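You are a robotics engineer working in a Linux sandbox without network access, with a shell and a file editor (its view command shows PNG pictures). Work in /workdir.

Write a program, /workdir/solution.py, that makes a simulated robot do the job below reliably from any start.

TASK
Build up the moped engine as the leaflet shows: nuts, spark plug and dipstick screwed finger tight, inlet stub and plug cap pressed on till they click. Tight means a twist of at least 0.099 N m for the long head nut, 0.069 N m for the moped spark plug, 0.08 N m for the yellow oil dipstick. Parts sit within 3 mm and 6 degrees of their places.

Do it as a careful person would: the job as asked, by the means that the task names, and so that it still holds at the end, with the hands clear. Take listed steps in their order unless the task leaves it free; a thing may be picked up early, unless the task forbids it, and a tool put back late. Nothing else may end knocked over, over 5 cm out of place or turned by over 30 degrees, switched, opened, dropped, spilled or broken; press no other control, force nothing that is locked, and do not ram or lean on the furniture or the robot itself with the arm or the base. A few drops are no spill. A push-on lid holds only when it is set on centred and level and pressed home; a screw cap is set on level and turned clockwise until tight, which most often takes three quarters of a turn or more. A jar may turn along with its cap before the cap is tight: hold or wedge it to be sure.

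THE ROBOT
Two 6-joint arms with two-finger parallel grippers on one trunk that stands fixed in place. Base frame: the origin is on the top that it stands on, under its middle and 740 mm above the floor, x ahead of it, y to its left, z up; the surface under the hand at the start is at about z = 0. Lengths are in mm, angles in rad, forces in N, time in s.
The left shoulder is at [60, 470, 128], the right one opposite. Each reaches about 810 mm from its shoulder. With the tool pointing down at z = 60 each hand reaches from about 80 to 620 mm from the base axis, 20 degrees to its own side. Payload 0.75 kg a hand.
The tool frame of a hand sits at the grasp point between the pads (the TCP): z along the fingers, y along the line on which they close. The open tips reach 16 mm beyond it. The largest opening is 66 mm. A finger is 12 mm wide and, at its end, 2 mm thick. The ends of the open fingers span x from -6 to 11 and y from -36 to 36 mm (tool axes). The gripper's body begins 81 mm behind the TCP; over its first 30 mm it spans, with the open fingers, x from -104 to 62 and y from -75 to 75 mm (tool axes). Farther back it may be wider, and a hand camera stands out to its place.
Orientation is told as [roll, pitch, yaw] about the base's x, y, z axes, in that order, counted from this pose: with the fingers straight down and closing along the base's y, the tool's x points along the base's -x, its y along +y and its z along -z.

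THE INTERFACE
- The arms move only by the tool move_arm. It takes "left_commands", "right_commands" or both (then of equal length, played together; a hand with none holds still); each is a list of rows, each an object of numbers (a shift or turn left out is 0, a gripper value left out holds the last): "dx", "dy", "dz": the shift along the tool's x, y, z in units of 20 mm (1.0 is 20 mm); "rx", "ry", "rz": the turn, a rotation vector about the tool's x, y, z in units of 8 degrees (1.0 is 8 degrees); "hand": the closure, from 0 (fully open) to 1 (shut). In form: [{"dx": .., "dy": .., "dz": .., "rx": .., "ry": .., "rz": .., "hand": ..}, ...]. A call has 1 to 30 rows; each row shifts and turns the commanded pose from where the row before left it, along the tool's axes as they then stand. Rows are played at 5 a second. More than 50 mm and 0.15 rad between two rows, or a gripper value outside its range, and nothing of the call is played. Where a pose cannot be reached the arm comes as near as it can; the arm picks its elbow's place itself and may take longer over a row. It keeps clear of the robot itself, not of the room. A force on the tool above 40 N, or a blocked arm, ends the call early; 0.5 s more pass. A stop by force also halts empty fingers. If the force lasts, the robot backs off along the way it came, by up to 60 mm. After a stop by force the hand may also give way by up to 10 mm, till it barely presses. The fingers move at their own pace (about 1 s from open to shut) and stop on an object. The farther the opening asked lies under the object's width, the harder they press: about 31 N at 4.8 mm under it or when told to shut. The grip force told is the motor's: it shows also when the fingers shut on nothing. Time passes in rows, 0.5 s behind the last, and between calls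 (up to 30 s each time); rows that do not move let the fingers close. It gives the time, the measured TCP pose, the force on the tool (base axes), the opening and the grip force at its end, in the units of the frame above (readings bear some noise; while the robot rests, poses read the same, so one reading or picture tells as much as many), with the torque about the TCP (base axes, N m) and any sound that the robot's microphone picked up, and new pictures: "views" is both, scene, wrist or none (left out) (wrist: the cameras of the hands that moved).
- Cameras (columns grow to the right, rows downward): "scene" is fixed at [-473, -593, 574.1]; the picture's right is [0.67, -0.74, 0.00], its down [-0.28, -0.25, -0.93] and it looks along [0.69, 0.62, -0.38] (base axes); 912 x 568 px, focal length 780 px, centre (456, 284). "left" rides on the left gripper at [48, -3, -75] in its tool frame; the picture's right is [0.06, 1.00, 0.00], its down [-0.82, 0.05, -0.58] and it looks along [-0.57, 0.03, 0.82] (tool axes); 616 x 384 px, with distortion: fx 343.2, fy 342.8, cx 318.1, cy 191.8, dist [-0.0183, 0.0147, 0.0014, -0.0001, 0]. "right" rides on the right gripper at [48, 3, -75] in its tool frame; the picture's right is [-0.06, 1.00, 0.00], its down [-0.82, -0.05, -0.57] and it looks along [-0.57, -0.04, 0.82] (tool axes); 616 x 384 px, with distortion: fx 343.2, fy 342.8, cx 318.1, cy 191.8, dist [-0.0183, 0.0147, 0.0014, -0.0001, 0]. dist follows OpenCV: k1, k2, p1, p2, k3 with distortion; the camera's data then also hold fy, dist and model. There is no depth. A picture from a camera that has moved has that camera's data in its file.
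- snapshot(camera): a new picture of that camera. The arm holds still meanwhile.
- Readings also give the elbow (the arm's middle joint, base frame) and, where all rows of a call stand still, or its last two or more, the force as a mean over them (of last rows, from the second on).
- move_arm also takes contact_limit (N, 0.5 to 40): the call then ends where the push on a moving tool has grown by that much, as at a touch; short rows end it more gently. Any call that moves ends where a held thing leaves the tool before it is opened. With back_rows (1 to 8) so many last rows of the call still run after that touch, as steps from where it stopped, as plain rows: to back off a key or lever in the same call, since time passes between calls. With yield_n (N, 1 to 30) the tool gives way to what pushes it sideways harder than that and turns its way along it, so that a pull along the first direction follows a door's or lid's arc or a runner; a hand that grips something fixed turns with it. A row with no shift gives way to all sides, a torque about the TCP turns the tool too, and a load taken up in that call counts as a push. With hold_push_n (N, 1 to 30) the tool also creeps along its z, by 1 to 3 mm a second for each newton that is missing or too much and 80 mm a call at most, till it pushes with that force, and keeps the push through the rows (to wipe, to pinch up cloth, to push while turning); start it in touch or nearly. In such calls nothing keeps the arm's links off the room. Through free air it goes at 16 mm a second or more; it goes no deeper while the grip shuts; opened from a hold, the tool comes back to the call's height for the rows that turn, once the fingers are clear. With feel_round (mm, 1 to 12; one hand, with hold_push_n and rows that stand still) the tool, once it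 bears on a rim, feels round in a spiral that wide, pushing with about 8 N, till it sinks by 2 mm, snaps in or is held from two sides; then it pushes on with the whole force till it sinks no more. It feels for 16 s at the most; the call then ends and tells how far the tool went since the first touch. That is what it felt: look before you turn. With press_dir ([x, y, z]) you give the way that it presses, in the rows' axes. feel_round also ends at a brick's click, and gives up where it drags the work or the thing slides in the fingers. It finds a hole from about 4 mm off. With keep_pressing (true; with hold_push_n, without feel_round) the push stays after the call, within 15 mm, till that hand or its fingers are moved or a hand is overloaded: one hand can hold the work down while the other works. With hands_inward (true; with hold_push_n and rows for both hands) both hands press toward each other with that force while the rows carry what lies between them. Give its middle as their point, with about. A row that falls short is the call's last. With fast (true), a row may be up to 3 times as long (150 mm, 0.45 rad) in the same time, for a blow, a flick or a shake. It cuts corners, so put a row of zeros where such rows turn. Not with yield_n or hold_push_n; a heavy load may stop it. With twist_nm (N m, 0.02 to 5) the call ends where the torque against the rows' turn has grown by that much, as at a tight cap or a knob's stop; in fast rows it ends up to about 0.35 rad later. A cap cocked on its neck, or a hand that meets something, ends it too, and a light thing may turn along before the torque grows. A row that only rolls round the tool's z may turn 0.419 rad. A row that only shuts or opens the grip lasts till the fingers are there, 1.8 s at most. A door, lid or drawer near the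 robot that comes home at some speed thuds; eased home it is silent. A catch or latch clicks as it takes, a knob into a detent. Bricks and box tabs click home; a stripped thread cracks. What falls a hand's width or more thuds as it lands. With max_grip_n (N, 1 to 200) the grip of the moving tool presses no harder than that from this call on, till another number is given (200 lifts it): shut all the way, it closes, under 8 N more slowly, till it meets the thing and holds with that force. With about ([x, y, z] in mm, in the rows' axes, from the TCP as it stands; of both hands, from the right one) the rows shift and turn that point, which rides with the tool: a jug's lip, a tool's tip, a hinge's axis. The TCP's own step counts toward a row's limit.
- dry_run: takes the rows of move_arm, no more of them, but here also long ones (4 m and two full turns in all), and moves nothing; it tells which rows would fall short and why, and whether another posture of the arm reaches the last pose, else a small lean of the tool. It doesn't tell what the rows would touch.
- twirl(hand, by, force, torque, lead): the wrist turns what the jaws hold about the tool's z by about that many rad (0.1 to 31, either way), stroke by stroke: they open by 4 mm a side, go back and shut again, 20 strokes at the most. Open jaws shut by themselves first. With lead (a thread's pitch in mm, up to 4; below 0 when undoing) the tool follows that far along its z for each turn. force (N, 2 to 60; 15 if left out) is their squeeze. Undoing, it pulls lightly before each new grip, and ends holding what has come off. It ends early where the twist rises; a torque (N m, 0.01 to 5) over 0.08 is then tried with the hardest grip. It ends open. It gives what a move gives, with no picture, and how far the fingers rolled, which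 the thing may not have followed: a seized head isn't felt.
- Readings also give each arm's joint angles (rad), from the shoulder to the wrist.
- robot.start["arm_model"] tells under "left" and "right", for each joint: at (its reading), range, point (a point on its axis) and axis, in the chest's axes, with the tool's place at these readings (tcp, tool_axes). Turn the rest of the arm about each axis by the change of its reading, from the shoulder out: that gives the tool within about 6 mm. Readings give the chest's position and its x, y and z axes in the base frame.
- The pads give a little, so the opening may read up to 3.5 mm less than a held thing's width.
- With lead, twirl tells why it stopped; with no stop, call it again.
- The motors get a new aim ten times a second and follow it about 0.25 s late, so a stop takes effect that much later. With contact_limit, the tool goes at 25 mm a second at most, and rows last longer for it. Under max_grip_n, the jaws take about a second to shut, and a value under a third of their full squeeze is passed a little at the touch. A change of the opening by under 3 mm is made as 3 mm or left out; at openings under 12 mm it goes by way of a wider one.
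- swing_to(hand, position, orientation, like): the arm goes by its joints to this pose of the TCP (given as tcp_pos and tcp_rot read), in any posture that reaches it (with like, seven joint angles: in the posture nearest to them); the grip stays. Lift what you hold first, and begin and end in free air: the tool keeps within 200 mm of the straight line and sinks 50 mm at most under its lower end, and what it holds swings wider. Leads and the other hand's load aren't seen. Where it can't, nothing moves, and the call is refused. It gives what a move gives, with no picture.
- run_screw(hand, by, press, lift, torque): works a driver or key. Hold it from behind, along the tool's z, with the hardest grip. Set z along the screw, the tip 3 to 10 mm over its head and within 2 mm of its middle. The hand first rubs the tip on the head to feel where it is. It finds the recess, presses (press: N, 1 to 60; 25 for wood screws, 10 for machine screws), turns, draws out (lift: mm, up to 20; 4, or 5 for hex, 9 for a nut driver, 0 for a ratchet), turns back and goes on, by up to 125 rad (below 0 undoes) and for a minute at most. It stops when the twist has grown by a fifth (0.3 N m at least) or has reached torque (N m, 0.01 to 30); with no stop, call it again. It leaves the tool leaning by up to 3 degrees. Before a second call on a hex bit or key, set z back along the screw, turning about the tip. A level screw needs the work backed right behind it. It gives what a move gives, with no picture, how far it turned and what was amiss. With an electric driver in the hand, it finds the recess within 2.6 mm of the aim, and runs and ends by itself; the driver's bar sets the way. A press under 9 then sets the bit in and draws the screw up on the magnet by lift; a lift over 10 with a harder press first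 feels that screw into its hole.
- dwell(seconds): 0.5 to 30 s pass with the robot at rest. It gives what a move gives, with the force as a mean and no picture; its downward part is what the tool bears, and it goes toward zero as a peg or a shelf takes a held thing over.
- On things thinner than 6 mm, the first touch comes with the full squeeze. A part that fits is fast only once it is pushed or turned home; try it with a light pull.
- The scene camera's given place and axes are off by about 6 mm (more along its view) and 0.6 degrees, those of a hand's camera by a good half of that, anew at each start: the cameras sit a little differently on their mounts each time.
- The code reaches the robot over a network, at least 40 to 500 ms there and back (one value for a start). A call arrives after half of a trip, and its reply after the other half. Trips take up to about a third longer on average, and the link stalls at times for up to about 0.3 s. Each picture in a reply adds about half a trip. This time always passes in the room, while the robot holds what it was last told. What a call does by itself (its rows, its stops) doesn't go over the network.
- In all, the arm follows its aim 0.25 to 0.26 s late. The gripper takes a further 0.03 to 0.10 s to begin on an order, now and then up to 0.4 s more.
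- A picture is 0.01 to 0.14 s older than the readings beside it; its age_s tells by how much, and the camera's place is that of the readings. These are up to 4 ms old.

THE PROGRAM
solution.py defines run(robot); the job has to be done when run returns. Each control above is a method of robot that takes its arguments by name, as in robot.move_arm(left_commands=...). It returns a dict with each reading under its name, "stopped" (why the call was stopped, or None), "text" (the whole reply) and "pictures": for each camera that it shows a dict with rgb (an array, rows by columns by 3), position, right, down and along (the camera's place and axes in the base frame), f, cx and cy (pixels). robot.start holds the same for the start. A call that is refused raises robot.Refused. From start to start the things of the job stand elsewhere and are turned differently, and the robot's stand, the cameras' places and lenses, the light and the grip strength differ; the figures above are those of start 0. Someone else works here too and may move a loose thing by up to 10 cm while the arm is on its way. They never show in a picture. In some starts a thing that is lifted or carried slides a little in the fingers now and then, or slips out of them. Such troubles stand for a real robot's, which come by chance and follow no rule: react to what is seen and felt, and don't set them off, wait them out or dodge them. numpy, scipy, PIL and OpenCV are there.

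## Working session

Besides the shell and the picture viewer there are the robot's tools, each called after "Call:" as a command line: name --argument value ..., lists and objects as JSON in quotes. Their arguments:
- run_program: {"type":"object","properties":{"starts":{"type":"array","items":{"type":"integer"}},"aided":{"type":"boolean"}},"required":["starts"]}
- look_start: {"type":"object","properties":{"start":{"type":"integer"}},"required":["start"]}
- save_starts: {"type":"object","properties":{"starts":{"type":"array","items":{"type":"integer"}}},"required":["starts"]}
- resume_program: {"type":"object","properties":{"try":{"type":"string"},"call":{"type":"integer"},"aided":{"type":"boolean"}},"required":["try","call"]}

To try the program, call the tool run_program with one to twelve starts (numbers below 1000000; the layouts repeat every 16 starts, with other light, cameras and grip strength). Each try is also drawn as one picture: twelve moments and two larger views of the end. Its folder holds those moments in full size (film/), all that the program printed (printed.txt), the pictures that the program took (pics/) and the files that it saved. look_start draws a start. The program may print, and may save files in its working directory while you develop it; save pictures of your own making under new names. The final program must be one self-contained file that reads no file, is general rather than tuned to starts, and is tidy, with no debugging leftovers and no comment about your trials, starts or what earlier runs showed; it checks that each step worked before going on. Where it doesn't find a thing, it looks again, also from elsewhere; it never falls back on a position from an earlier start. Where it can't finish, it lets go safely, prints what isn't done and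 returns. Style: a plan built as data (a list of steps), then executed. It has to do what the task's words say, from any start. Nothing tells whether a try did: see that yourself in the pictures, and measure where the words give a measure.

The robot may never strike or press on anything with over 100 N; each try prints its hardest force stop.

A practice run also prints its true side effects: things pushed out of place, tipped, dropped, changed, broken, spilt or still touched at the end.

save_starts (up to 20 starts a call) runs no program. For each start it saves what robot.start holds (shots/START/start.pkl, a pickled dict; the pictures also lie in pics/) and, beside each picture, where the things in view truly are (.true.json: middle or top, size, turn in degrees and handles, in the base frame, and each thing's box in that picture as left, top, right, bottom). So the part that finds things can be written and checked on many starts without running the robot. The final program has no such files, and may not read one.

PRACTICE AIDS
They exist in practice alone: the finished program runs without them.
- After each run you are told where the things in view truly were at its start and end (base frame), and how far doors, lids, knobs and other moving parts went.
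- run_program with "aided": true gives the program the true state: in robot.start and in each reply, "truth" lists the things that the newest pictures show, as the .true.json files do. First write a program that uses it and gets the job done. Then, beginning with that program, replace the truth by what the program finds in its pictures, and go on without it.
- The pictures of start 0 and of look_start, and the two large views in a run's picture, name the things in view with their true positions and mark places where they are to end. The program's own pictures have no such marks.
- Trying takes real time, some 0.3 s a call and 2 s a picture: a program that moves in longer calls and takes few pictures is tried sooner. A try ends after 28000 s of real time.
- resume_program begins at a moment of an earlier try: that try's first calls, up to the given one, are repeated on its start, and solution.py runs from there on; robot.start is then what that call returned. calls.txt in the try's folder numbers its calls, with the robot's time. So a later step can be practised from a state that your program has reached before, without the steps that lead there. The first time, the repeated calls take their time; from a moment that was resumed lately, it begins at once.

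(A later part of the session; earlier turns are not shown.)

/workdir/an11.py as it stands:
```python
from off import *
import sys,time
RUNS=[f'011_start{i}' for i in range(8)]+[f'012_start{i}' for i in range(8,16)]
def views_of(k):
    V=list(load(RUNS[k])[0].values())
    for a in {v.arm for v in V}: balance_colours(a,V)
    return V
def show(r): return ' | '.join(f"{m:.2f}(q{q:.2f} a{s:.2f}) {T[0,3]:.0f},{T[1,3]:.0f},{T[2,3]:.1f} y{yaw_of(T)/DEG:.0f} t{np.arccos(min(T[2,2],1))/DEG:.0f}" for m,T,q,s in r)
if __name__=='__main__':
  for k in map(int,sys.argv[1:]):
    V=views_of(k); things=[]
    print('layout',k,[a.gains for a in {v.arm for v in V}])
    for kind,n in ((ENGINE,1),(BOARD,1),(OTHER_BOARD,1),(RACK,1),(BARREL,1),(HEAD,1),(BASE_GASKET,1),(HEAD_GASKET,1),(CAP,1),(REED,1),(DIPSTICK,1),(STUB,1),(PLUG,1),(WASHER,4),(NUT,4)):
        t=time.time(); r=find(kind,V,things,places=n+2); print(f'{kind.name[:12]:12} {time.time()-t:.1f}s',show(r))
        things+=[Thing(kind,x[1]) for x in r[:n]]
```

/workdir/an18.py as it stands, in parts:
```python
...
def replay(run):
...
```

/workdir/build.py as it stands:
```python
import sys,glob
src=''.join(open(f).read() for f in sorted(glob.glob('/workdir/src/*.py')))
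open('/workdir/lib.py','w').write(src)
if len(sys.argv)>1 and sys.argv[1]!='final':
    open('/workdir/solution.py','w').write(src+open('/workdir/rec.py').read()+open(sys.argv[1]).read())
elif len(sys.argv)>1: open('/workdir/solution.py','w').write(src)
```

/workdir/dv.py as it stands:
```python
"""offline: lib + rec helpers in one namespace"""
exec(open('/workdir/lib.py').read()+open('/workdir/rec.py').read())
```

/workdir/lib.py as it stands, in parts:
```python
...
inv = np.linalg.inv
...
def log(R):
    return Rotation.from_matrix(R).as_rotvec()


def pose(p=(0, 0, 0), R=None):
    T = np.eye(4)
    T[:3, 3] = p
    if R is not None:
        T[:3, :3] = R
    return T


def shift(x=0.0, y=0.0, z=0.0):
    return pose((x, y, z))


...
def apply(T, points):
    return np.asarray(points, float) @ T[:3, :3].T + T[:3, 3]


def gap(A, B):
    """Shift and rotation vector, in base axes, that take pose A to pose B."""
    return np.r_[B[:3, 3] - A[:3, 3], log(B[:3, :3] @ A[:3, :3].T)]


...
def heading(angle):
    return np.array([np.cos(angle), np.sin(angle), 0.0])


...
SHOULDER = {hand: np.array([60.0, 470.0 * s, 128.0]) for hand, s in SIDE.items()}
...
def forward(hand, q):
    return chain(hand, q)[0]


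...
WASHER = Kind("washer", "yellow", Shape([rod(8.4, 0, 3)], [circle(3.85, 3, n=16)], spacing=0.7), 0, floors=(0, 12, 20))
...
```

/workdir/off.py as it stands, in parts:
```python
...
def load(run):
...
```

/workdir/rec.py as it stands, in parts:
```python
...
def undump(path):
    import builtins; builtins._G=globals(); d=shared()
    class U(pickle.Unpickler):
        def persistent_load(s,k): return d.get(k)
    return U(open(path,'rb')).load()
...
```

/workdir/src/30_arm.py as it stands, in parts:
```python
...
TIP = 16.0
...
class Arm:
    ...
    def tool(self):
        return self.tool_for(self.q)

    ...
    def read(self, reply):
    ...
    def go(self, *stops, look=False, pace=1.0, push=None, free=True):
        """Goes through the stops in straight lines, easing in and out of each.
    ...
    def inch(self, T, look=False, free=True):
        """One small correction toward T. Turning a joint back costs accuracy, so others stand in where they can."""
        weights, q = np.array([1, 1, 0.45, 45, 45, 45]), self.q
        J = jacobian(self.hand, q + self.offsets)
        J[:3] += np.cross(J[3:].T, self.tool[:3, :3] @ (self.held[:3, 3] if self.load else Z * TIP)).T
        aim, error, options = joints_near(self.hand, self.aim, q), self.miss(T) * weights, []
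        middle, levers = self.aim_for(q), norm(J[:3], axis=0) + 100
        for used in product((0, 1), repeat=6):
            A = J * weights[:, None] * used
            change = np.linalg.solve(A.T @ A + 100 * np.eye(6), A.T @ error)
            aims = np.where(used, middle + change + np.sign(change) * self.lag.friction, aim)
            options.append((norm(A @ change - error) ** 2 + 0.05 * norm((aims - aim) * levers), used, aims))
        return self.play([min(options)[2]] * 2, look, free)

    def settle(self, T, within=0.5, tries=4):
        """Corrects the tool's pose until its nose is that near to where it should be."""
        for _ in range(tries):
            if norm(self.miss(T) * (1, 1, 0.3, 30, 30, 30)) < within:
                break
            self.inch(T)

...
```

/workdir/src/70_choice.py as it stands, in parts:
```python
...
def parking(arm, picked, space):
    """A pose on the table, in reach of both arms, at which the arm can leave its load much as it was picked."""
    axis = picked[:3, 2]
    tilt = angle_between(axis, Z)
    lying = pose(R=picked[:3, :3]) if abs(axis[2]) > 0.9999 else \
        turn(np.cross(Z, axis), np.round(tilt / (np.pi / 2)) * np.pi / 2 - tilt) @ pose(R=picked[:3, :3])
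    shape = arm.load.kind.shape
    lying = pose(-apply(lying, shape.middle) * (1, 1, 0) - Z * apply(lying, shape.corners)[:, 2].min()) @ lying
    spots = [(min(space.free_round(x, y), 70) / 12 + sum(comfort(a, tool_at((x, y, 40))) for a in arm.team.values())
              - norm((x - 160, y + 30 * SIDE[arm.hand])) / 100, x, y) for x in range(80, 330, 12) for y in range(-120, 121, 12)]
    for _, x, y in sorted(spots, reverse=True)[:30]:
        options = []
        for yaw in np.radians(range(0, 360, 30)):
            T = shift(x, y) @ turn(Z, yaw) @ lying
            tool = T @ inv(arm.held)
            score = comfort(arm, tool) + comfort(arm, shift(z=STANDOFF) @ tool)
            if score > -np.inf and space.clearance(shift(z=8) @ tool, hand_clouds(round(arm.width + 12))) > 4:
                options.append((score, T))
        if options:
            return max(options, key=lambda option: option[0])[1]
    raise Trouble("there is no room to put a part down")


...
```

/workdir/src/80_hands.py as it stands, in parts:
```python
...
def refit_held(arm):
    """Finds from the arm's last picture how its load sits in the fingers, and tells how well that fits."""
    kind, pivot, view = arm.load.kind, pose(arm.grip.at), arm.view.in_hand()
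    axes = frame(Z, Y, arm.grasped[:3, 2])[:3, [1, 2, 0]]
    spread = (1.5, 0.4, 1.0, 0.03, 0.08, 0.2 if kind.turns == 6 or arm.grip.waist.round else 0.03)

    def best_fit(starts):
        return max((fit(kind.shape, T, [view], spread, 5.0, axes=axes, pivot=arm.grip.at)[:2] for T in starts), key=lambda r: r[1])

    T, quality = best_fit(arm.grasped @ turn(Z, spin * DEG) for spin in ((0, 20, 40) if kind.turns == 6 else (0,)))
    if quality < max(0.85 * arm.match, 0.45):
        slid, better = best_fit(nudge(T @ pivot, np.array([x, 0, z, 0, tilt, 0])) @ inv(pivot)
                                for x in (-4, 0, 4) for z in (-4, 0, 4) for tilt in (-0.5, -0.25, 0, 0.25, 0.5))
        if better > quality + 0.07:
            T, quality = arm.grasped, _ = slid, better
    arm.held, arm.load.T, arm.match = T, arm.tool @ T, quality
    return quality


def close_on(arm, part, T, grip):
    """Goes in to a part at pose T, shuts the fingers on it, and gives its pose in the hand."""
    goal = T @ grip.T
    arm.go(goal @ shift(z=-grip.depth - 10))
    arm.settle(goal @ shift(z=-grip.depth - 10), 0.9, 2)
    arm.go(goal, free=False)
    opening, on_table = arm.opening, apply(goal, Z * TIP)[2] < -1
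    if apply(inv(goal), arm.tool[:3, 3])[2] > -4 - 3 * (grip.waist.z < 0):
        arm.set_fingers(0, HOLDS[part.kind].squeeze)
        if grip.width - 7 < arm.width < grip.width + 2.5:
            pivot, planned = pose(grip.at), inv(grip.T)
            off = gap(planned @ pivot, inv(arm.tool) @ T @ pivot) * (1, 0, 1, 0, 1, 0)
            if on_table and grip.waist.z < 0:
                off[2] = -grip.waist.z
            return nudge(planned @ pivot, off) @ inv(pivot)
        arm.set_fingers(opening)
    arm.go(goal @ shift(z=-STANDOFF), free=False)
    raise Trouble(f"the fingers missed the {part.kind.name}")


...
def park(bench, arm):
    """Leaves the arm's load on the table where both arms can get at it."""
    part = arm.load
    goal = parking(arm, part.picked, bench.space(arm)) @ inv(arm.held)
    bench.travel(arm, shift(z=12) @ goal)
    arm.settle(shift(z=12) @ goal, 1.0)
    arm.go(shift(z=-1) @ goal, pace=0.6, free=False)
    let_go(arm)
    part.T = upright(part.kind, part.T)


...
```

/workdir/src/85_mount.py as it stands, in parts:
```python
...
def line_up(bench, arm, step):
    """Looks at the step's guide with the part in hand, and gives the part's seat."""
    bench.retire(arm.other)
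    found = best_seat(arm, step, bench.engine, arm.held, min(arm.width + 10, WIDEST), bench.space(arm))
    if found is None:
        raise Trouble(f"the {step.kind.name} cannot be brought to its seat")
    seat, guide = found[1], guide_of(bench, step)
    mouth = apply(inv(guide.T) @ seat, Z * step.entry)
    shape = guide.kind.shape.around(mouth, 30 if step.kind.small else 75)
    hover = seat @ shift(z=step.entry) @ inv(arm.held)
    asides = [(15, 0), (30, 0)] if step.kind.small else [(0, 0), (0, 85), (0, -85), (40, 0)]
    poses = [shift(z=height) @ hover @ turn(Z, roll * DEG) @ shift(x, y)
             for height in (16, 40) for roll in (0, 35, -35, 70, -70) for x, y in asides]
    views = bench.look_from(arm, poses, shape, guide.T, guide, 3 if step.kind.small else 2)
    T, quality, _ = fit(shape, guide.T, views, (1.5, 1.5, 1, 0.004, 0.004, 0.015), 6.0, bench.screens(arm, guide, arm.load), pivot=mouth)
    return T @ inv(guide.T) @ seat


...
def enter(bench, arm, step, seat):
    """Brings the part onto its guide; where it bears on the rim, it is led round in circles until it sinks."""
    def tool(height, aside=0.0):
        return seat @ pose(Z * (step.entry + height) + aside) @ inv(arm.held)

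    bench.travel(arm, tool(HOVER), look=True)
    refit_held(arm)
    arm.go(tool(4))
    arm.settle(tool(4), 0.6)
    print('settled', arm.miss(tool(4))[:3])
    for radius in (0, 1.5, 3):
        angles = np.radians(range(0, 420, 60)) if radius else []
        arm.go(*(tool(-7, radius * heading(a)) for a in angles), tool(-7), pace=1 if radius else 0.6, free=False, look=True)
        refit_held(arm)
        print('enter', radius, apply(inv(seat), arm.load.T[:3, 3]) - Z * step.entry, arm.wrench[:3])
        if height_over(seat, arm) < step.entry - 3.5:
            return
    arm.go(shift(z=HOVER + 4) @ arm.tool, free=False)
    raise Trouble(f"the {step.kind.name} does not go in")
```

View /tmp/m.png

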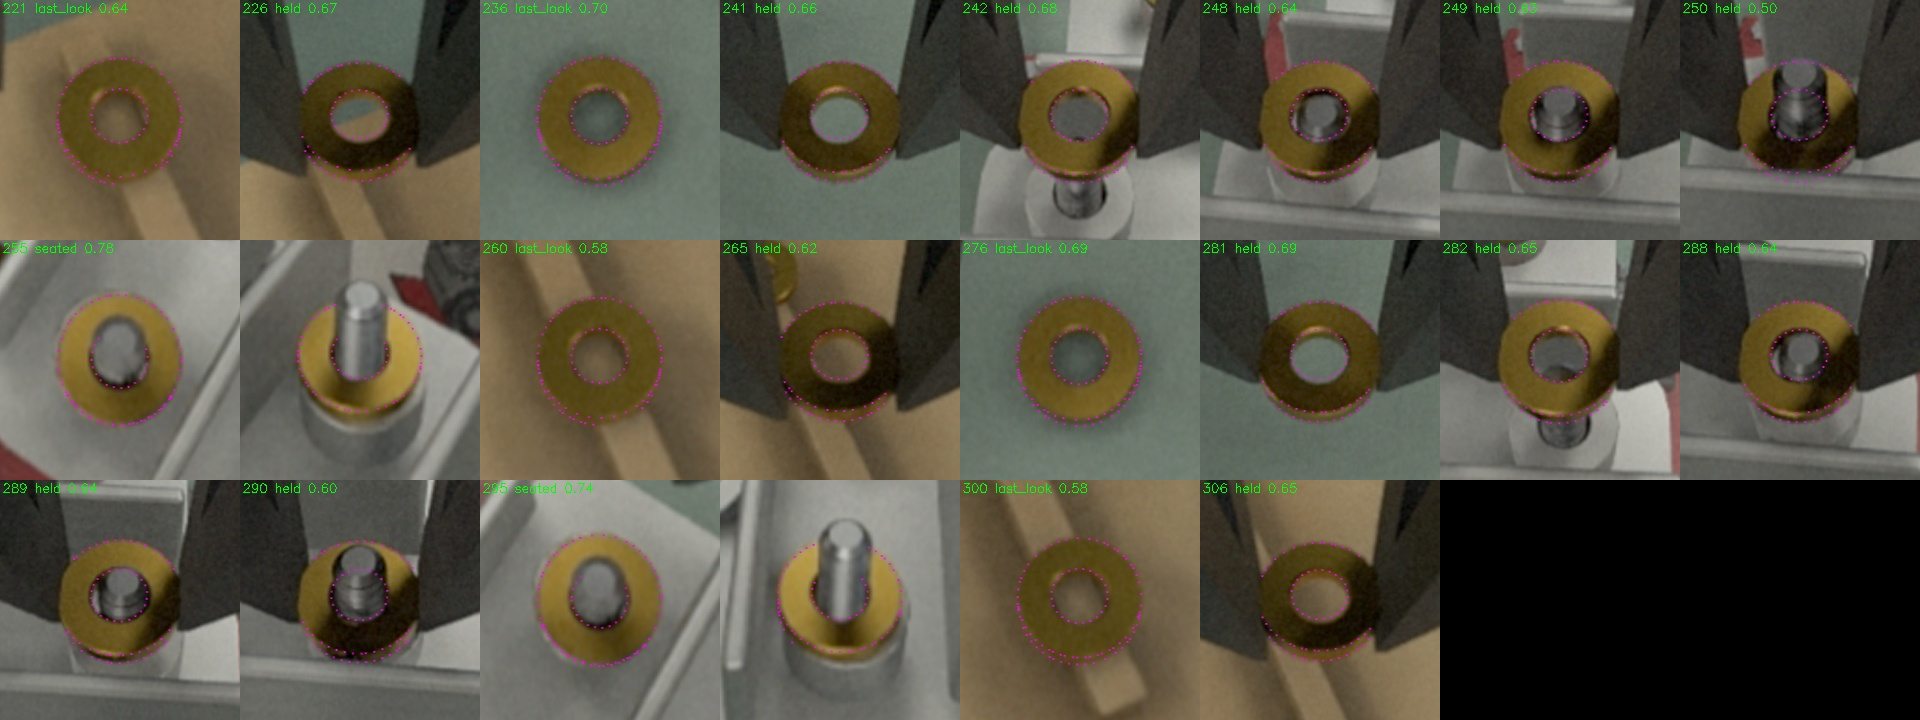

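```bash
cd /workdir; cat > an21.py <<'E'
exec(open('dv.py').read())
b=undump('runs/024_start1/ck/241.pkl')
f=open('runs/024_start1/log.pkl','rb'); L={}
while True:
    try: n,name,kw,r=pickle.load(f); L[n]=r
    except EOFError: break
for h,a in b.arms.items():
    print(h,'base',gap(pose(SHOULDER[h]),a.base@pose(SHOULDER[h]))*[1,1,1,1e3,1e3,1e3],'mount',gap(a.told_mount,a.mount)*[1,1,1,1e3,1e3,1e3],a.offsets*1e3)
for n,h in((229,'right'),(230,'right'),(239,'left'),(240,'left'),(269,'right'),(279,'left'),(280,'left'),(248,'left'),(249,'left'),(250,'left'),(251,'left')):
    a=b.arms[h]; a.load=None; a.read(L[n]); 
    P=[(x,y,16) for x in(-2,8.8) for y in(-a.width/2,a.width/2)]
    print(n,h,apply(a.tool,P)[:,2].round(1),apply(forward(h,a.q+a.offsets),P)[:,2].round(1),a.wrench[:3])
print([(t.kind.name,t.T[:3,3].round(1)) for t in b.things])
E
python3 an21.py; sed -n 1,40p an12.py
```

```text
left base [-0.5   0.95  0.85  7.09  1.09 -0.  ] mount [-1.97 -1.59  1.07 -0.37 -4.52  0.01] [ -2.32   5.83  -5.99  57.83  44.31 -32.19]
right base [-0.49 -1.23  0.78  2.43 -8.76 -0.07] mount [ 1.19  0.69 -1.6  -6.02 -8.62 -0.46] [-10.69  10.25   0.28  84.86 -31.53 -34.18]
229 right [-0.2 -0.2 -0.6 -0.6] [-2.4 -2.3 -2.8 -2.7] [-0.3 -1.5 10.6]
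230 right [ 0.1 -0.  -0.4 -0.5] [-2.3 -2.2 -2.6 -2.5] [ 2.  -3.4 12.5]
239 left [-0.5 -0.5 -0.5 -0.5] [2.8 2.7 2.8 2.6] [-1.1 -1.1  9.1]
240 left [-0.6 -0.6 -0.6 -0.6] [2.7 2.7 2.7 2.6] [-0.5 -0.6  8.7]
269 right [-0.3 -0.4 -0.5 -0.6] [-2.6 -2.5 -2.7 -2.7] [ 0.6 -2.  11.1]
279 left [-0.5 -0.5 -0.5 -0.5] [2.9 2.7 2.8 2.6] [-0.7  5.1  4.2]
280 left [-0.6 -0.6 -0.6 -0.6] [2.7 2.6 2.7 2.6] [-0.9  3.3  5.3]
248 left [206.5 206.6 206.7 206.7] [208.8 208.8 208.8 208.9] [ 2.1 -2.9  1.8]
249 left [204.1 204.3 203.8 204. ] [206.3 206.6 205.9 206.2] [ 2.8 -3.7  2.1]
250 left [197.4 197.6 197.2 197.4] [199.6 199.8 199.3 199.5] [-1.4  0.2  0.3]
251 left [194.8 195.1 194.7 195. ] [197.  197.3 196.8 197.1] [ 0.6 -1.5  0.1]
[("robot's stand", array([0., 0., 0.])), ('engine', array([292.6, 110.2,  -0.2])), ('job next door', array([292.6, 110.2,  -0.2])), ('leaflet', array([430.8,  64.6,   1.3])), ('parts board', array([ 307.2, -233.5,   -0.2])), ('gasket rack', array([395.8, 447. ,  -0.8])), ('barrel', array([292.6, 111.3, 102. ])), ('cylinder head', array([292.6, 110.8, 173.7])), ('green base gasket', array([292.5, 110.7, 100. ])), ('copper head gasket', array([292.8, 110.6, 171.7])), ('plug cap', array([ 426.6, -114. ,    8.2])), ('dipstick', array([295. , -34.7,  73.3])), ('reed block', array([293.9,  27.6,  66.2])), ('inlet stub', array([295.3,  27.9,  96.9])), ('spark plug', array([ 383.7, -232.4,   29.7])), ('washer', array([ 227.5, -266.6,   18.7])), ('washer', array([115.2, -97. ,  29. ])), ('washer', array([ 226.7, -186.3,   19. ])), ('washer', array([ 227. , -226.4,   18.8])), ('head nut', array([ 305.4, -313.6,   17. ])), ('head nut', array([130.2, 121.9,   5.7])), ('head nut', array([113.7,  51.8,   6.5])), ('head nut', array([164.1, -16.1,   6.2]))]
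from an11 import *
import json,glob
NAMES={BARREL:'cylinder barrel',HEAD:'cylinder head',BASE_GASKET:'green',HEAD_GASKET:'copper',CAP:'cap',REED:'reed',DIPSTICK:'dipstick',STUB:'stub',PLUG:'spark plug',WASHER:'washer',NUT:'nut'}
def truth(k):
    out=[]
    for f in glob.glob(f'shots/{k}/pics/*.true.json'):
        d=json.load(open(f)); d=d if isinstance(d,list) else d['things']
        for t in d:
            m=t.get('centre')
            if m is not None and not any(n==t['name'] and norm(np.array(m)-p)<2 for n,p in out): out.append((t['name'],np.array(m,float)))
    return out
def crop(kind,f,V,things,good,size=160):
    T=f[1]; c=apply(T,kind.shape.middle); v=(best_views(c,V,screens_of(things)) or V)[0]; uv=v.project(c); sc=size/2/(max(38,kind.shape.radius*1.1)*v.f/v.depth(c))
    M=np.array([[sc,0,size/2-sc*uv[0]],[0,sc,size/2-sc*uv[1]]]); im=(255*(cv2.warpAffine(v.rgb,M,(size,size),flags=cv2.INTER_CUBIC)/255.)**.7).astype(np.uint8)
    for p in Edges(kind.shape,T,v,screens_of(things)).uv[::3]@M[:,:2].T+M[:,2]: cv2.circle(im,(int(p[0]),int(p[1])),0,(255,0,255))
    im=im[::-1,::-1].copy(); cv2.putText(im,f'{kind.name.split()[-1]} {f[0]*100:.0f}',(2,12),0,.42,(0,255,0) if good else (255,255,0)); return im
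if __name__=='__main__':
  for k in map(int,sys.argv[1:]):
    V=views_of(k); things=[Thing(STAND,np.eye(4))]; tr=truth(k); line=[]; crops=[]; t0=time.time()
    for kind,n in ((ENGINE,1),(BOARD,1),(RACK,1),(BARREL,1),(HEAD,1),(BASE_GASKET,1),(HEAD_GASKET,1),(CAP,1),(DIPSTICK,1),(REED,1),(STUB,1),(PLUG,1),(WASHER,4),(NUT,4)):
        r=[(f.merit,f.T) for f in find(kind,V,things,places=2*n+3)]; s=kind.name.split()[-1][:4]+':'
        for j,f in enumerate(r[:n+1]):
            c=apply(f[1],kind.shape.corners); c=(c.min(0)+c.max(0))/2
            ok=kind not in NAMES or any(NAMES[kind] in nm and norm(c-p)<20 for nm,p in tr)
            if kind in (BARREL,REED,DIPSTICK,NUT): crops.append(crop(kind,f,V,things,j<n))
            s+=('/' if j==n else ',' if j else '')+f'{f[0]*100:.0f}'+('' if ok==(j<n) or kind not in NAMES or kind is CAP else f'!({c[0]:.0f},{c[1]:.0f})')
        line.append(s); things+=[Thing(kind,x[1]) for x in r[:n]]+([Thing(NEXT_JOB,r[0][1]),Thing(LEAFLET,find_leaflet(Thing(ENGINE,r[0][1]),V))] if kind is ENGINE else [])
    st=[t for t in things if t.kind in (ENGINE,BOARD,RACK,BARREL,HEAD)]; L=levelling(st); line.append(str(np.array([(L@t.T)[2,3] for t in st+[t for t in things if t.kind in(BASE_GASKET,PLUG,WASHER,NUT)]]).round(1)))
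    print(k,f'{time.time()-t0:.0f}s',' '.join(line),flush=True)
    cv2.imwrite(f'/tmp/crops{k}.png',np.hstack((crops+[crops[0]*0]*11)[:11])[:,:,::-1])
    pickle.dump([(t.kind.name,t.T) for t in things],open(f'/tmp/things{k}.pkl','wb'))
```

```bash
cd /workdir; cat an18.py; sed -n 1,200p an20.py | head -70
```

```text
exec(open('dv.py').read())
def replay(run):
    f=open(f'runs/{run}/log.pkl','rb'); aim={}; out=[]
    while True:
        try: n,name,kw,r=pickle.load(f)
        except EOFError: break
        if name=='swing_to':
            aim[kw['hand']]=pose(kw['position'],Rotation.from_euler('xyz',kw['orientation']).as_matrix())@DOWN
        if name=='move_arm':
            h='left' if 'left_commands' in kw else 'right'
            if h not in aim: continue
            path=[]
            for row in kw[h+'_commands']:
                aim[h]=aim[h]@pose(20*np.array([row[k] for k in('dx','dy','dz')]),exp(8*DEG*np.array([row[k] for k in('rx','ry','rz')]))); path.append(inverse(h,aim[h]))
            q=np.array(r[h+'_joint angles'])[[0,1,3,4,5,6]]; q[[0,3,5]]*=-SIDE[h]; q=joints_near(h,read_pose(r,h),q)
            out.append((n,h,path,q,r))
    return out
if __name__=='__main__':
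    np.set_printoptions(formatter={'float':lambda x:f'{x:6.1f}'})
    pa=pq=None
    for n,h,path,q,r in replay(sys.argv[1]):
        a=path[-1]; J=[0,1,2,3,4]
        if pa is not None and len(path)<=2: print(n,'daim',(a-pa)[J]*1e3,'dq',(q-pq)[J]*1e3,'aim-q',(a-q)[J]*1e3)
        else: print(n,'go',len(path)," "*84,(a-q)[J]*1e3)
        pa,pq=a,q
exec(open('lib.py').read())
np.set_printoptions(suppress=True,precision=2,linewidth=200)
class Fake:
    def __init__(s,seed,L=18):
        s.rng=np.random.default_rng(seed); s.L=L; s.cmd={h:tool_at((270,400*SIDE[h],290)) for h in SIDE}; s.q={h:inverse(h,s.cmd[h]) for h in SIDE}; s.n={h:np.zeros(6) for h in SIDE}
        s.f=np.array([5,11,9,3.5,3,4])*1e-3*s.rng.uniform(.75,1.25,6); s.sag=np.array([0,-14,-9,0,0,0])*1e-3+s.rng.normal(0,2e-3,6)
        s.start=s.reply(); s.start['pictures']={h:dict(position=[0,0,0],along=[0,0,1.],right=[1.,0,0]) for h in SIDE}
    def reply(s):
        r={'stopped':None}
        for h in SIDE:
            q=np.round(s.q[h]/1.534e-3)*1.534e-3; T=forward(h,q); j=q.copy(); j[[0,3,5]]*=-SIDE[h]
            r[h+'_joint angles']=np.insert(j,2,0); r[h+'_tcp_pos']=T[:3,3]+s.rng.normal(0,.15,3); r[h+'_tcp_rot']=Rotation.from_matrix(T[:3,:3]@DOWN[:3,:3]).as_euler('xyz')+s.rng.normal(0,7e-4,3)
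            r[h+'_gripper_width']=30; r[h+'_ft_force']=r[h+'_wrist_torque']=[0,0,0]
        return r
    def move_arm(s,views=None,**kw):
        for h in SIDE:
            for row in kw.get(h+'_commands',()):
                d=20*np.array([row[k] for k in('dx','dy','dz')]); w=8*DEG*np.array([row[k] for k in('rx','ry','rz')])
                s.cmd[h]=s.cmd[h]@pose(d,exp(w)); k=np.exp(-(norm(d)+60*norm(w))/s.L)
                s.n[h]=s.n[h]*k+s.rng.normal(0,1,6)*np.repeat([1,3.5e-3],3)*np.sqrt(1-k*k)
                a=inverse(h,nudge(s.cmd[h],s.n[h])); q=s.q[h]
                reach=UPPER_ARM[0]*np.cos(q[1])+UPPER_ARM[2]*np.sin(q[1])+FOREARM*np.sin(q[1]+q[2])
                a=a-s.sag*[1,(reach-60)/290,1,1,1,1]; s.q[h]=np.clip(q,a-s.f,a+s.f)
        return s.reply()
def trial(seed):
    r=Fake(seed); team={}; team['left']=arm=Arm(r,'left',team); rng=r.rng; out=[]
    for p in [(320,70,235),(267,130,235),(330,200,235),(200,100,60)]*3:
        T=tool_at(p,-1+rng.uniform(-1,1)); true=lambda U:gap(forward('left',r.q['left'])@shift(z=TIP),U@shift(z=TIP))
        arm.go(shift(*rng.uniform(-30,10,1),*rng.uniform(0,30,1),15)@T); arm.go(T); e=[true(T)]
        arm.settle(T,.4); e.append(true(T))
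        for i in (1,2,3,4):
            U=T@shift(z=1.5*i); arm.inch(U); e.append(true(U))
        U=T@shift(z=12); arm.go(U); e.append(true(U))
        out.append(e)
    return out
E=np.concatenate([trial(s) for s in range(8)])
print('lateral rms/axis',np.sqrt((E[...,:2]**2).mean((0,2)))); print('lateral 95%',np.percentile(norm(E[...,:2],axis=-1),95,axis=0)); print('z mean',E[...,2].mean(0),'rms',np.sqrt((E[...,2]**2).mean(0))); print('rot deg',np.sqrt((E[...,3:]**2).sum(-1).mean(0))/DEG)
```

```bash
cd /workdir; sed -i 's/def replay(run):/def replay(run,aim=None):/; s/aim={}; out=\[\]/aim=aim or {}; out=[]/' an18.py; cat > an22.py <<'E'
import sys
exec(open('an18.py').read().split("if __name__")[0])
np.set_printoptions(formatter={'float':lambda x:f'{x:5.1f}'})
b=undump(sys.argv[2]); pa=pq=None
for n,h,path,q,r in replay(sys.argv[1],{h:a.aim for h,a in b.arms.items()}):
    if h!='left' or not int(sys.argv[3])<=n<=int(sys.argv[4]): continue
    a=path[-1]; J=[0,1,2,3,4]
    if pa is not None and len(path)<=5: print(n,len(path),'daim',(a-pa)[J]*1e3,'dq',(q-pq)[J]*1e3,'aim-q',(a-q)[J]*1e3,r['left_ft_force'])
    else: print(n,'go',len(path)," "*70,(a-q)[J]*1e3,r['left_ft_force'])
    pa,pq=a,q
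for c in (241,249,281,289): print(c,undump(f'runs/024_start1/ck/{c}.pkl').arms['left'].lag.value[:12]*1e3)
E
python3 an22.py 024_start1 runs/016_start1/ck/216.pkl 236 291
```

```text
236 go 6                                                                        [  0.3 -18.9  -9.4  -1.9   0.2] [-1.6, 7.0, -0.4]
237 3 daim [-13.4 -14.9  66.7   7.5 -62.6] dq [ -4.9   6.5  44.1   5.7 -53.2] aim-q [ -8.3 -40.2  13.2  -0.1  -9.1] [1.0, -5.2, 0.2]
238 2 daim [ -1.0  -2.2   5.4  -6.1  -0.0] dq [  0.1  -2.3   5.2  -7.3   0.8] aim-q [ -9.4 -40.2  13.3   1.0  -9.9] [0.7, -2.6, 0.8]
239 3 daim [  6.4  33.8  23.3   6.4 -37.3] dq [ -0.8  13.7  13.4   1.4 -28.5] aim-q [ -2.2 -20.1  23.2   6.0 -18.6] [-1.1, -1.1, 9.1]
240 2 daim [  0.0   0.0   0.0   0.0   0.0] dq [  0.2   0.7  -1.1   2.2   1.2] aim-q [ -2.4 -20.8  24.4   3.9 -19.8] [-0.5, -0.6, 8.7]
241 4 daim [  1.3 -35.7 -106.4  -3.4 109.8] dq [  0.2  -3.9 -93.3   1.5 105.8] aim-q [ -1.3 -52.6  11.3  -1.1 -15.8] [0.4, 1.4, -1.7]
242 go 20                                                                        [ -3.1 -39.1   8.5   0.3  -5.4] [2.7, -4.6, 1.0]
243 4 daim [-21.4  68.2 -90.1  48.4  84.9] dq [-18.2  51.4 -86.9  47.5  90.1] aim-q [ -6.3 -22.3   5.3   1.2 -10.6] [-2.2, 4.5, -2.5]
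244 2 daim [  0.0   1.4  15.1  -4.9   0.0] dq [ -0.8   1.7  11.7  -1.8  -5.1] aim-q [ -5.5 -22.6   8.8  -1.8  -5.5] [1.0, -1.4, 1.6]
245 2 daim [  0.0  -0.0 -24.8   8.7   9.5] dq [  0.1  -3.0 -16.6   2.6  16.7] aim-q [ -5.7 -19.6   0.6   4.2 -12.7] [-1.9, 5.3, -3.1]
246 2 daim [ -0.0   7.8   0.0   0.0  -1.0] dq [ -1.1   2.6  -4.7   2.5  -9.1] aim-q [ -4.6 -14.5   5.2   1.7  -4.7] [0.4, 1.2, 1.2]
247 2 daim [ -0.6   0.4   9.4   0.0  -0.0] dq [  0.3   1.1  12.2   1.3  -5.8] aim-q [ -5.5 -15.2   2.4   0.4   1.1] [0.5, -1.6, 1.4]
248 4 daim [ 14.5 -36.9  63.9 -12.0 -56.2] dq [  5.1 -14.8  50.5 -12.7 -40.5] aim-q [  3.9 -37.3  15.8   1.0 -14.6] [2.1, -2.9, 1.8]
249 go 10                                                                        [ -0.9 -35.7   6.7  -0.4  -6.1] [2.8, -3.7, 2.1]
250 4 daim [ -2.0  27.5  11.7   7.1  -7.5] dq [ -0.7   3.1  17.4   3.1 -11.6] aim-q [ -2.3 -11.3   1.0   3.6  -1.9] [-1.4, 0.2, 0.3]
251 2 daim [  0.0   0.0   0.0   0.0   0.0] dq [  0.4   6.0  -0.9   2.3   1.9] aim-q [ -2.6 -17.2   1.9   1.3  -3.9] [0.6, -1.5, 0.1]
252 4 daim [ -6.5  18.6 -160.5  -1.8 126.6] dq [  0.4   7.3 -135.9  -2.6 118.8] aim-q [ -9.5  -6.0 -22.7   2.2   3.9] [-3.1, 4.1, -3.3]
253 go 15                                                                        [ -6.8  -8.5 -17.3   2.6   2.1] [-1.7, 3.4, -1.8]
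254 go 30                                                                        [ -4.6 -37.0   5.9   1.8  -3.3] [2.2, -3.2, 1.1]
255 go 9                                                                        [ -8.0 -35.2   0.2   2.6  -1.6] [2.7, -3.0, 1.5]
256 go 11                                                                        [ 15.6 -10.5  -3.1  -6.5   2.4] [1.5, -1.0, 0.8]
273 go 23                                                                        [ -6.3  -6.6 -10.7  -3.2  -8.8] [0.1, 2.4, 1.7]
274 go 20                                                                        [ -8.6 -14.3 -12.5   2.6   1.9] [0.3, 2.1, 0.9]
275 2 daim [  0.0   0.0   0.0   0.0   0.0] dq [ -0.6   1.9  -3.4   2.0   5.8] aim-q [ -8.0 -16.2  -9.1   0.6  -3.9] [0.8, 4.9, 0.0]
276 go 8                                                                        [  0.7 -17.3  -3.6  -0.6  -1.9] [0.8, 1.8, 1.5]
277 4 daim [-14.0   3.5  62.2   5.8 -52.9] dq [ -9.0   3.0  49.7   6.9 -47.0] aim-q [ -4.3 -16.9   8.9  -1.7  -7.9] [0.0, -0.7, 1.0]
278 2 daim [  0.0   2.7   3.5   5.3  -0.0] dq [ -0.0  -0.7  14.0   0.2  -9.6] aim-q [ -4.2 -13.4  -1.6   3.3   1.7] [-0.5, -0.6, 1.3]
279 3 daim [ 14.1  13.4  21.0 -11.2 -35.8] dq [  7.0  10.5  17.9  -4.1 -27.8] aim-q [  2.9 -10.5   1.5  -3.8  -6.2] [-0.7, 5.1, 4.2]
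280 2 daim [  0.0   0.0   0.0   0.0   0.0] dq [  1.9   2.2  -4.0  -1.8   6.0] aim-q [  1.0 -12.8   5.5  -2.0 -12.2] [-0.9, 3.3, 5.3]
281 4 daim [ -0.9 -45.4 -86.9   2.5 101.0] dq [ -0.4 -27.4 -41.2   1.3  77.3] aim-q [  0.5 -30.8 -40.1  -0.8  11.4] [0.5, 0.6, -1.4]
282 go 16                                                                        [ -5.8 -36.2   2.5  -1.8  -4.5] [2.8, -5.3, 1.6]
283 4 daim [-22.0  80.8 -102.6  49.1 105.3] dq [-18.8  63.9 -96.8  48.3 107.1] aim-q [ -9.0 -19.2  -3.3  -0.9  -6.3] [-1.0, 4.0, -2.9]
284 2 daim [ -1.9   3.2   0.0  -4.5   9.9] dq [ -4.4   1.1  -3.1  -0.5  12.2] aim-q [ -6.5 -17.0  -0.2  -5.0  -8.5] [-1.0, 2.7, -2.1]
285 2 daim [  0.0   3.1  -0.0   0.0  -3.9] dq [  0.0   0.6  -1.0  -2.6  -7.2] aim-q [ -6.5 -14.4   0.8  -2.3  -5.3] [0.8, -0.8, 1.1]
286 2 daim [  0.0  -0.0   8.7   8.1  -3.0] dq [ -0.4  -0.9   9.6   7.9  -7.8] aim-q [ -6.1 -13.5  -0.1  -2.2  -0.4] [0.3, -1.1, 1.3]
287 2 daim [  0.0   0.0   0.0  -5.3   4.3] dq [ -0.7   5.7  -1.6  -4.0  14.3] aim-q [ -5.4 -19.2   1.5  -3.4 -10.4] [-0.7, 3.4, -1.6]
288 4 daim [ 15.1 -33.1  50.3  -5.0 -54.6] dq [  6.1 -21.6  47.0  -8.1 -56.7] aim-q [  3.6 -30.7   4.8  -0.3  -8.3] [0.6, -4.5, 1.2]
289 go 11                                                                        [ -3.5 -32.4   5.3   2.8  -9.3] [0.8, -2.3, 0.1]
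290 5 daim [-23.7  64.7 -60.3  38.7  61.1] dq [-18.2  44.7 -41.8  37.2  52.5] aim-q [ -9.0 -12.4 -13.2   4.3  -0.8] [-2.3, 4.3, -2.2]
291 2 daim [  0.0   0.0   0.0   0.0   0.0] dq [ -1.2   0.7  -0.9   8.4   0.3] aim-q [ -7.8 -13.0 -12.3  -4.1  -1.1] [-1.3, 2.7, -1.0]
241 [ -1.0 -12.9  -5.9   0.4  -1.1  -1.5   6.4  10.6   9.3   3.4   3.2   4.1]
249 [ -0.6 -17.7  -5.9   0.5  -1.4  -0.5   6.4  10.2   9.3   3.0   3.4   4.3]
281 [ -0.0 -13.7  -6.4   0.5  -1.9  -1.6   6.5  10.5   8.7   2.9   3.0   5.0]
289 [ -0.4 -18.8  -8.0   0.2  -2.2  -1.1   6.6  10.6   8.7   3.0   3.0   5.1]
```

```bash
cd /workdir; cat > sub.py <<'E'
def sub(path,a,b):
    s=open(path).read(); assert s.count(a)==1,(path,s.count(a),a); open(path,'w').write(s.replace(a,b))
def cut(path,a,b,new):
    s=open(path).read(); i=s.index(a); j=s.index(b,i+1) if b else len(s); open(path,'w').write(s[:i]+new+s[j:])
E
python3 - <<'E'
from sub import *
sub('src/30_arm.py','np.array([1, 1, 0.45, 45, 45, 45])','np.array([1, 1, 0.25, 30, 30, 30])')
sub('src/30_arm.py','def settle(self, T, within=0.5, tries=4)','def settle(self, T, within=0.9, tries=3)')
sub('src/30_arm.py','(1, 1, 0.3, 30, 30, 30)','(1, 1, 0.2, 20, 20, 20)')
sub('src/80_hands.py','(1.5, 0.4, 1.0, 0.03, 0.08, 0.2 if kind.turns == 6 or arm.grip.waist.round else 0.03)','(1.5, 0.8, 1.0, 0.01, 0.015 if kind is WASHER else 0.05, 0.2 if kind.turns == 6 else 0.02)')
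sub('src/80_hands.py','shift(z=-grip.depth - 10), 0.9, 2)','shift(z=-grip.depth - 10), 1.2)')
sub('src/80_hands.py','''    arm.settle(shift(z=12) @ goal, 1.0)
    arm.go(shift(z=-1) @ goal''','''    arm.go(shift(z=-0.5) @ goal''')
sub('src/70_choice.py','''    lying = pose(-apply(lying, shape.middle) * (1, 1, 0) - Z * apply(lying, shape.corners)[:, 2].min()) @ lying
''','''    lowest = min(apply(lying, shape.corners)[:, 2].min(), apply(lying @ inv(arm.held), Z * (TIP + 1.5))[2])
    lying = pose(-apply(lying, shape.middle) * (1, 1, 0) - Z * lowest) @ lying
''')
sub('src/85_mount.py','[(15, 0), (30, 0)] if','[(-12, 0), (15, 40), (15, -40)] if')
sub('src/85_mount.py','for height in (16, 40)','for height in (16, 30, 45)')
sub('src/85_mount.py','arm.settle(tool(4), 0.6)','arm.settle(tool(4))')
sub('src/85_mount.py','tool(-7, radius * heading(a)) for a in angles), tool(-7)','tool(-8, radius * heading(a)) for a in angles), tool(-8)')
E
python3 build.py exp/e9.py; echo /workdir/runs/024_start1/ck/295.pkl > RESUME
```

```text
(no output)
```

Call:
resume_program --try "024_start1" --call 295

```text
start 1: the program ran to its end; ended at 1176 s after 166 calls; force stops 0; side effects: none; picture: runs/025_start1/film.png
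truly, at the start (base frame, mm): green base gasket middle [349.0, 432.0, 25.0], turned -84.0 degrees; cylinder barrel middle [150.0, 224.0, 35.0], turned 47.0 degrees; copper head gasket middle [458.0, 443.0, 25.0], turned -84.0 degrees; cylinder head middle [324.0, 265.0, 18.0], turned -65.0 degrees; thick head washer middle [225.0, -152.0, 22.0], turned -90.0 degrees; thick head washer middle [225.0, -192.0, 22.0], turned -90.0 degrees; thick head washer middle [225.0, -232.0, 22.0], turned -90.0 degrees; thick head washer middle [225.0, -272.0, 22.0], turned -90.0 degrees; reed valve block middle [134.0, -90.0, 23.0], turned 28.0 degrees; long head nut middle [146.0, 121.0, 7.0], turned 104.0 degrees; long head nut middle [125.0, 57.0, 7.0], turned 137.0 degrees; long head nut middle [315.0, -317.0, 19.0], turned 85.0 degrees; long head nut middle [154.0, -13.0, 7.0], turned -129.0 degrees; black inlet stub middle [172.0, -244.0, 16.0], turned -81.0 degrees; yellow oil dipstick middle [406.0, -79.0, 24.0], turned -9.0 degrees; moped spark plug middle [381.0, -240.0, 64.0], turned -90.0 degrees
truly, at the end (base frame, mm): cylinder barrel middle [295.0, 95.0, 137.0], turned 89.0 degrees; cylinder head middle [295.0, 104.0, 191.0], turned -90.0 degrees; thick head washer middle [324.0, 77.0, 196.0], turned -146.0 degrees; thick head washer middle [267.0, 133.0, 197.0], turned -159.0 degrees; thick head washer middle [267.0, 77.0, 197.0], turned -144.0 degrees; reed valve block middle [295.0, 21.0, 89.0], turned -90.0 degrees; long head nut middle [146.0, 121.0, 7.0], turned 104.0 degrees; long head nut middle [125.0, 57.0, 7.0], turned 137.0 degrees; long head nut middle [323.0, 77.0, 211.0], turned 44.0 degrees; long head nut middle [154.0, -13.0, 7.0], turned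 -129.0 degrees; black inlet stub middle [295.0, 21.0, 112.0], turned 128.0 degrees; yellow oil dipstick middle [295.0, -41.0, 104.0], turned 46.0 degrees; moped spark plug middle [381.0, -240.0, 64.0], turned -90.0 degrees; red plug cap middle [401.0, -115.0, 10.0], turned -107.0 degrees; jet needle middle [375.0, -433.0, 44.0], turned -90.0 degrees; brass float middle [302.0, -445.0, 38.0], turned -90.0 degrees
== washer 295 817.5
settled [1.03 0.04 1.65]
enter 0 [ 1.4   0.31 -6.62] [ 0.5 -2.7  1.2]
down [ 1.01 -0.12  0.4 ] [ 2.  -3.3  2.2]
MOUNTED washer [ 0.3   0.03 -1.23] 0.6019356593392318 0.7793713596638031
== washer 335 906.7
settled [-0.64  0.07  1.51]
enter 0 [ 0.03  0.34 -7.49] [0.3 0.  1.7]
down [ 0.41 -0.06  2.27] [ 1.1 -2.6  1.3]
MOUNTED washer [ 0.19 -0.25 -0.5 ] 0.32863533954142976 0.7558029825452388
== head nut 374 997.2
settled [ 0.15 -0.59 -0.36]
enter 0 [0.1  0.18 0.08] [ 0.4 -2.5  1.1]
enter 1.5 [ 0.17  0.59 -5.44] [-2.5  3.8 -0.4]
down [-0.6   0.78  5.55] [ 1.  -2.7  3.2]
start 405 0.00 q5=-0.939 [-0.6  0.8  5.6] [ 1.  -2.7  3.2] [0.17, -0.03, 0.03] 12.3 
push 406 0.00 q5=-0.942 [0.4 0.6 5.7] [-2.1  2.6 -0.7] [-0.1, 0.02, -0.02] 12.0 
turn 407 3.64 q5=2.684 [-1.1 -1.   5.1] [-2.4  3.6 -0.2] [-0.02, 0.08, 0.05] 12.0 
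   seen [-0.44  0.46  3.64] 0.62
turn 413 8.88 q5=2.673 [-0.3 -0.5  5.1] [-3.9  5.7 -0.1] [-0.06, 0.08, 0.06] 12.0 
   seen [-0.49  0.4   3.57] 0.57
turn 419 14.11 q5=2.673 [-1.  -0.7  6.1] [-2.9  3.9  0.9] [-0.05, 0.1, 0.01] 12.0 
   seen [-0.53  0.52  3.01] 0.59
turn 425 19.35 q5=2.681 [-1.9 -1.2  3.2] [ 2.  -4.6  1.5] [0.13, 0.11, 0.07] 12.0 
   seen [-0.45  0.47  1.67] 0.6
turn 431 24.59 q5=2.677 [-1.3 -0.9  1.9] [0.1 2.6 1. ] [0.17, 0.1, 0.02] 12.0 
   seen [-0.6   0.75  1.44] 0.57
turn 437 29.82 q5=2.678 [-1.9 -0.9  0.1] [-1.2 -0.9  3.1] [0.15, 0.06, 0.05] 12.0 
   seen [-0.36  1.04  0.16] 0.51
turn 443 35.06 q5=2.675 [-1.  -0.5 -1.4] [-3.2  4.9  0.7] [0.15, 0.15, 0.02] 12.0 
   seen [-0.68  0.4  -0.48] 0.58
stopped 450 35.06 q5=-0.126 [ 2.9  0.5 -1. ] [ 1.1  0.3 -1.8] [0.05, -0.01, 0.17] 12.0 
more 451 35.06 q5=-0.119 [ 2.9  0.5 -1. ] [-1.3  1.4 -3.2] [0.0, -0.07, 0.16] 12.0 
more 452 35.06 q5=-0.103 [ 2.9  0.5 -0.9] [ 0.3 -1.6 -1.6] [0.0, 0.01, 0.24] 12.3 
more 453 35.06 q5=-0.097 [ 2.9  0.4 -0.9] [-0.7 -0.8 -1.4] [0.06, 0.0, 0.26] 12.3 
more 454 35.06 q5=-0.078 [ 3.   0.4 -0.9] [ 1.1 -1.5 -0.6] [0.01, -0.01, 0.23] 12.3 
more 455 35.06 q5=-0.069 [ 3.   0.4 -0.9] [ 1.6 -2.4  4.2] [0.13, 0.01, 0.19] 12.3 
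more 456 35.06 q5=-0.054 [ 3.1  0.4 -1. ] [-0.6  2.1 -2.8] [0.0, -0.04, 0.18] 12.3 
MOUNTED head nut [-0.08 -0.13 -1.34] 0.30319311195262644 0.7371106704280189
```

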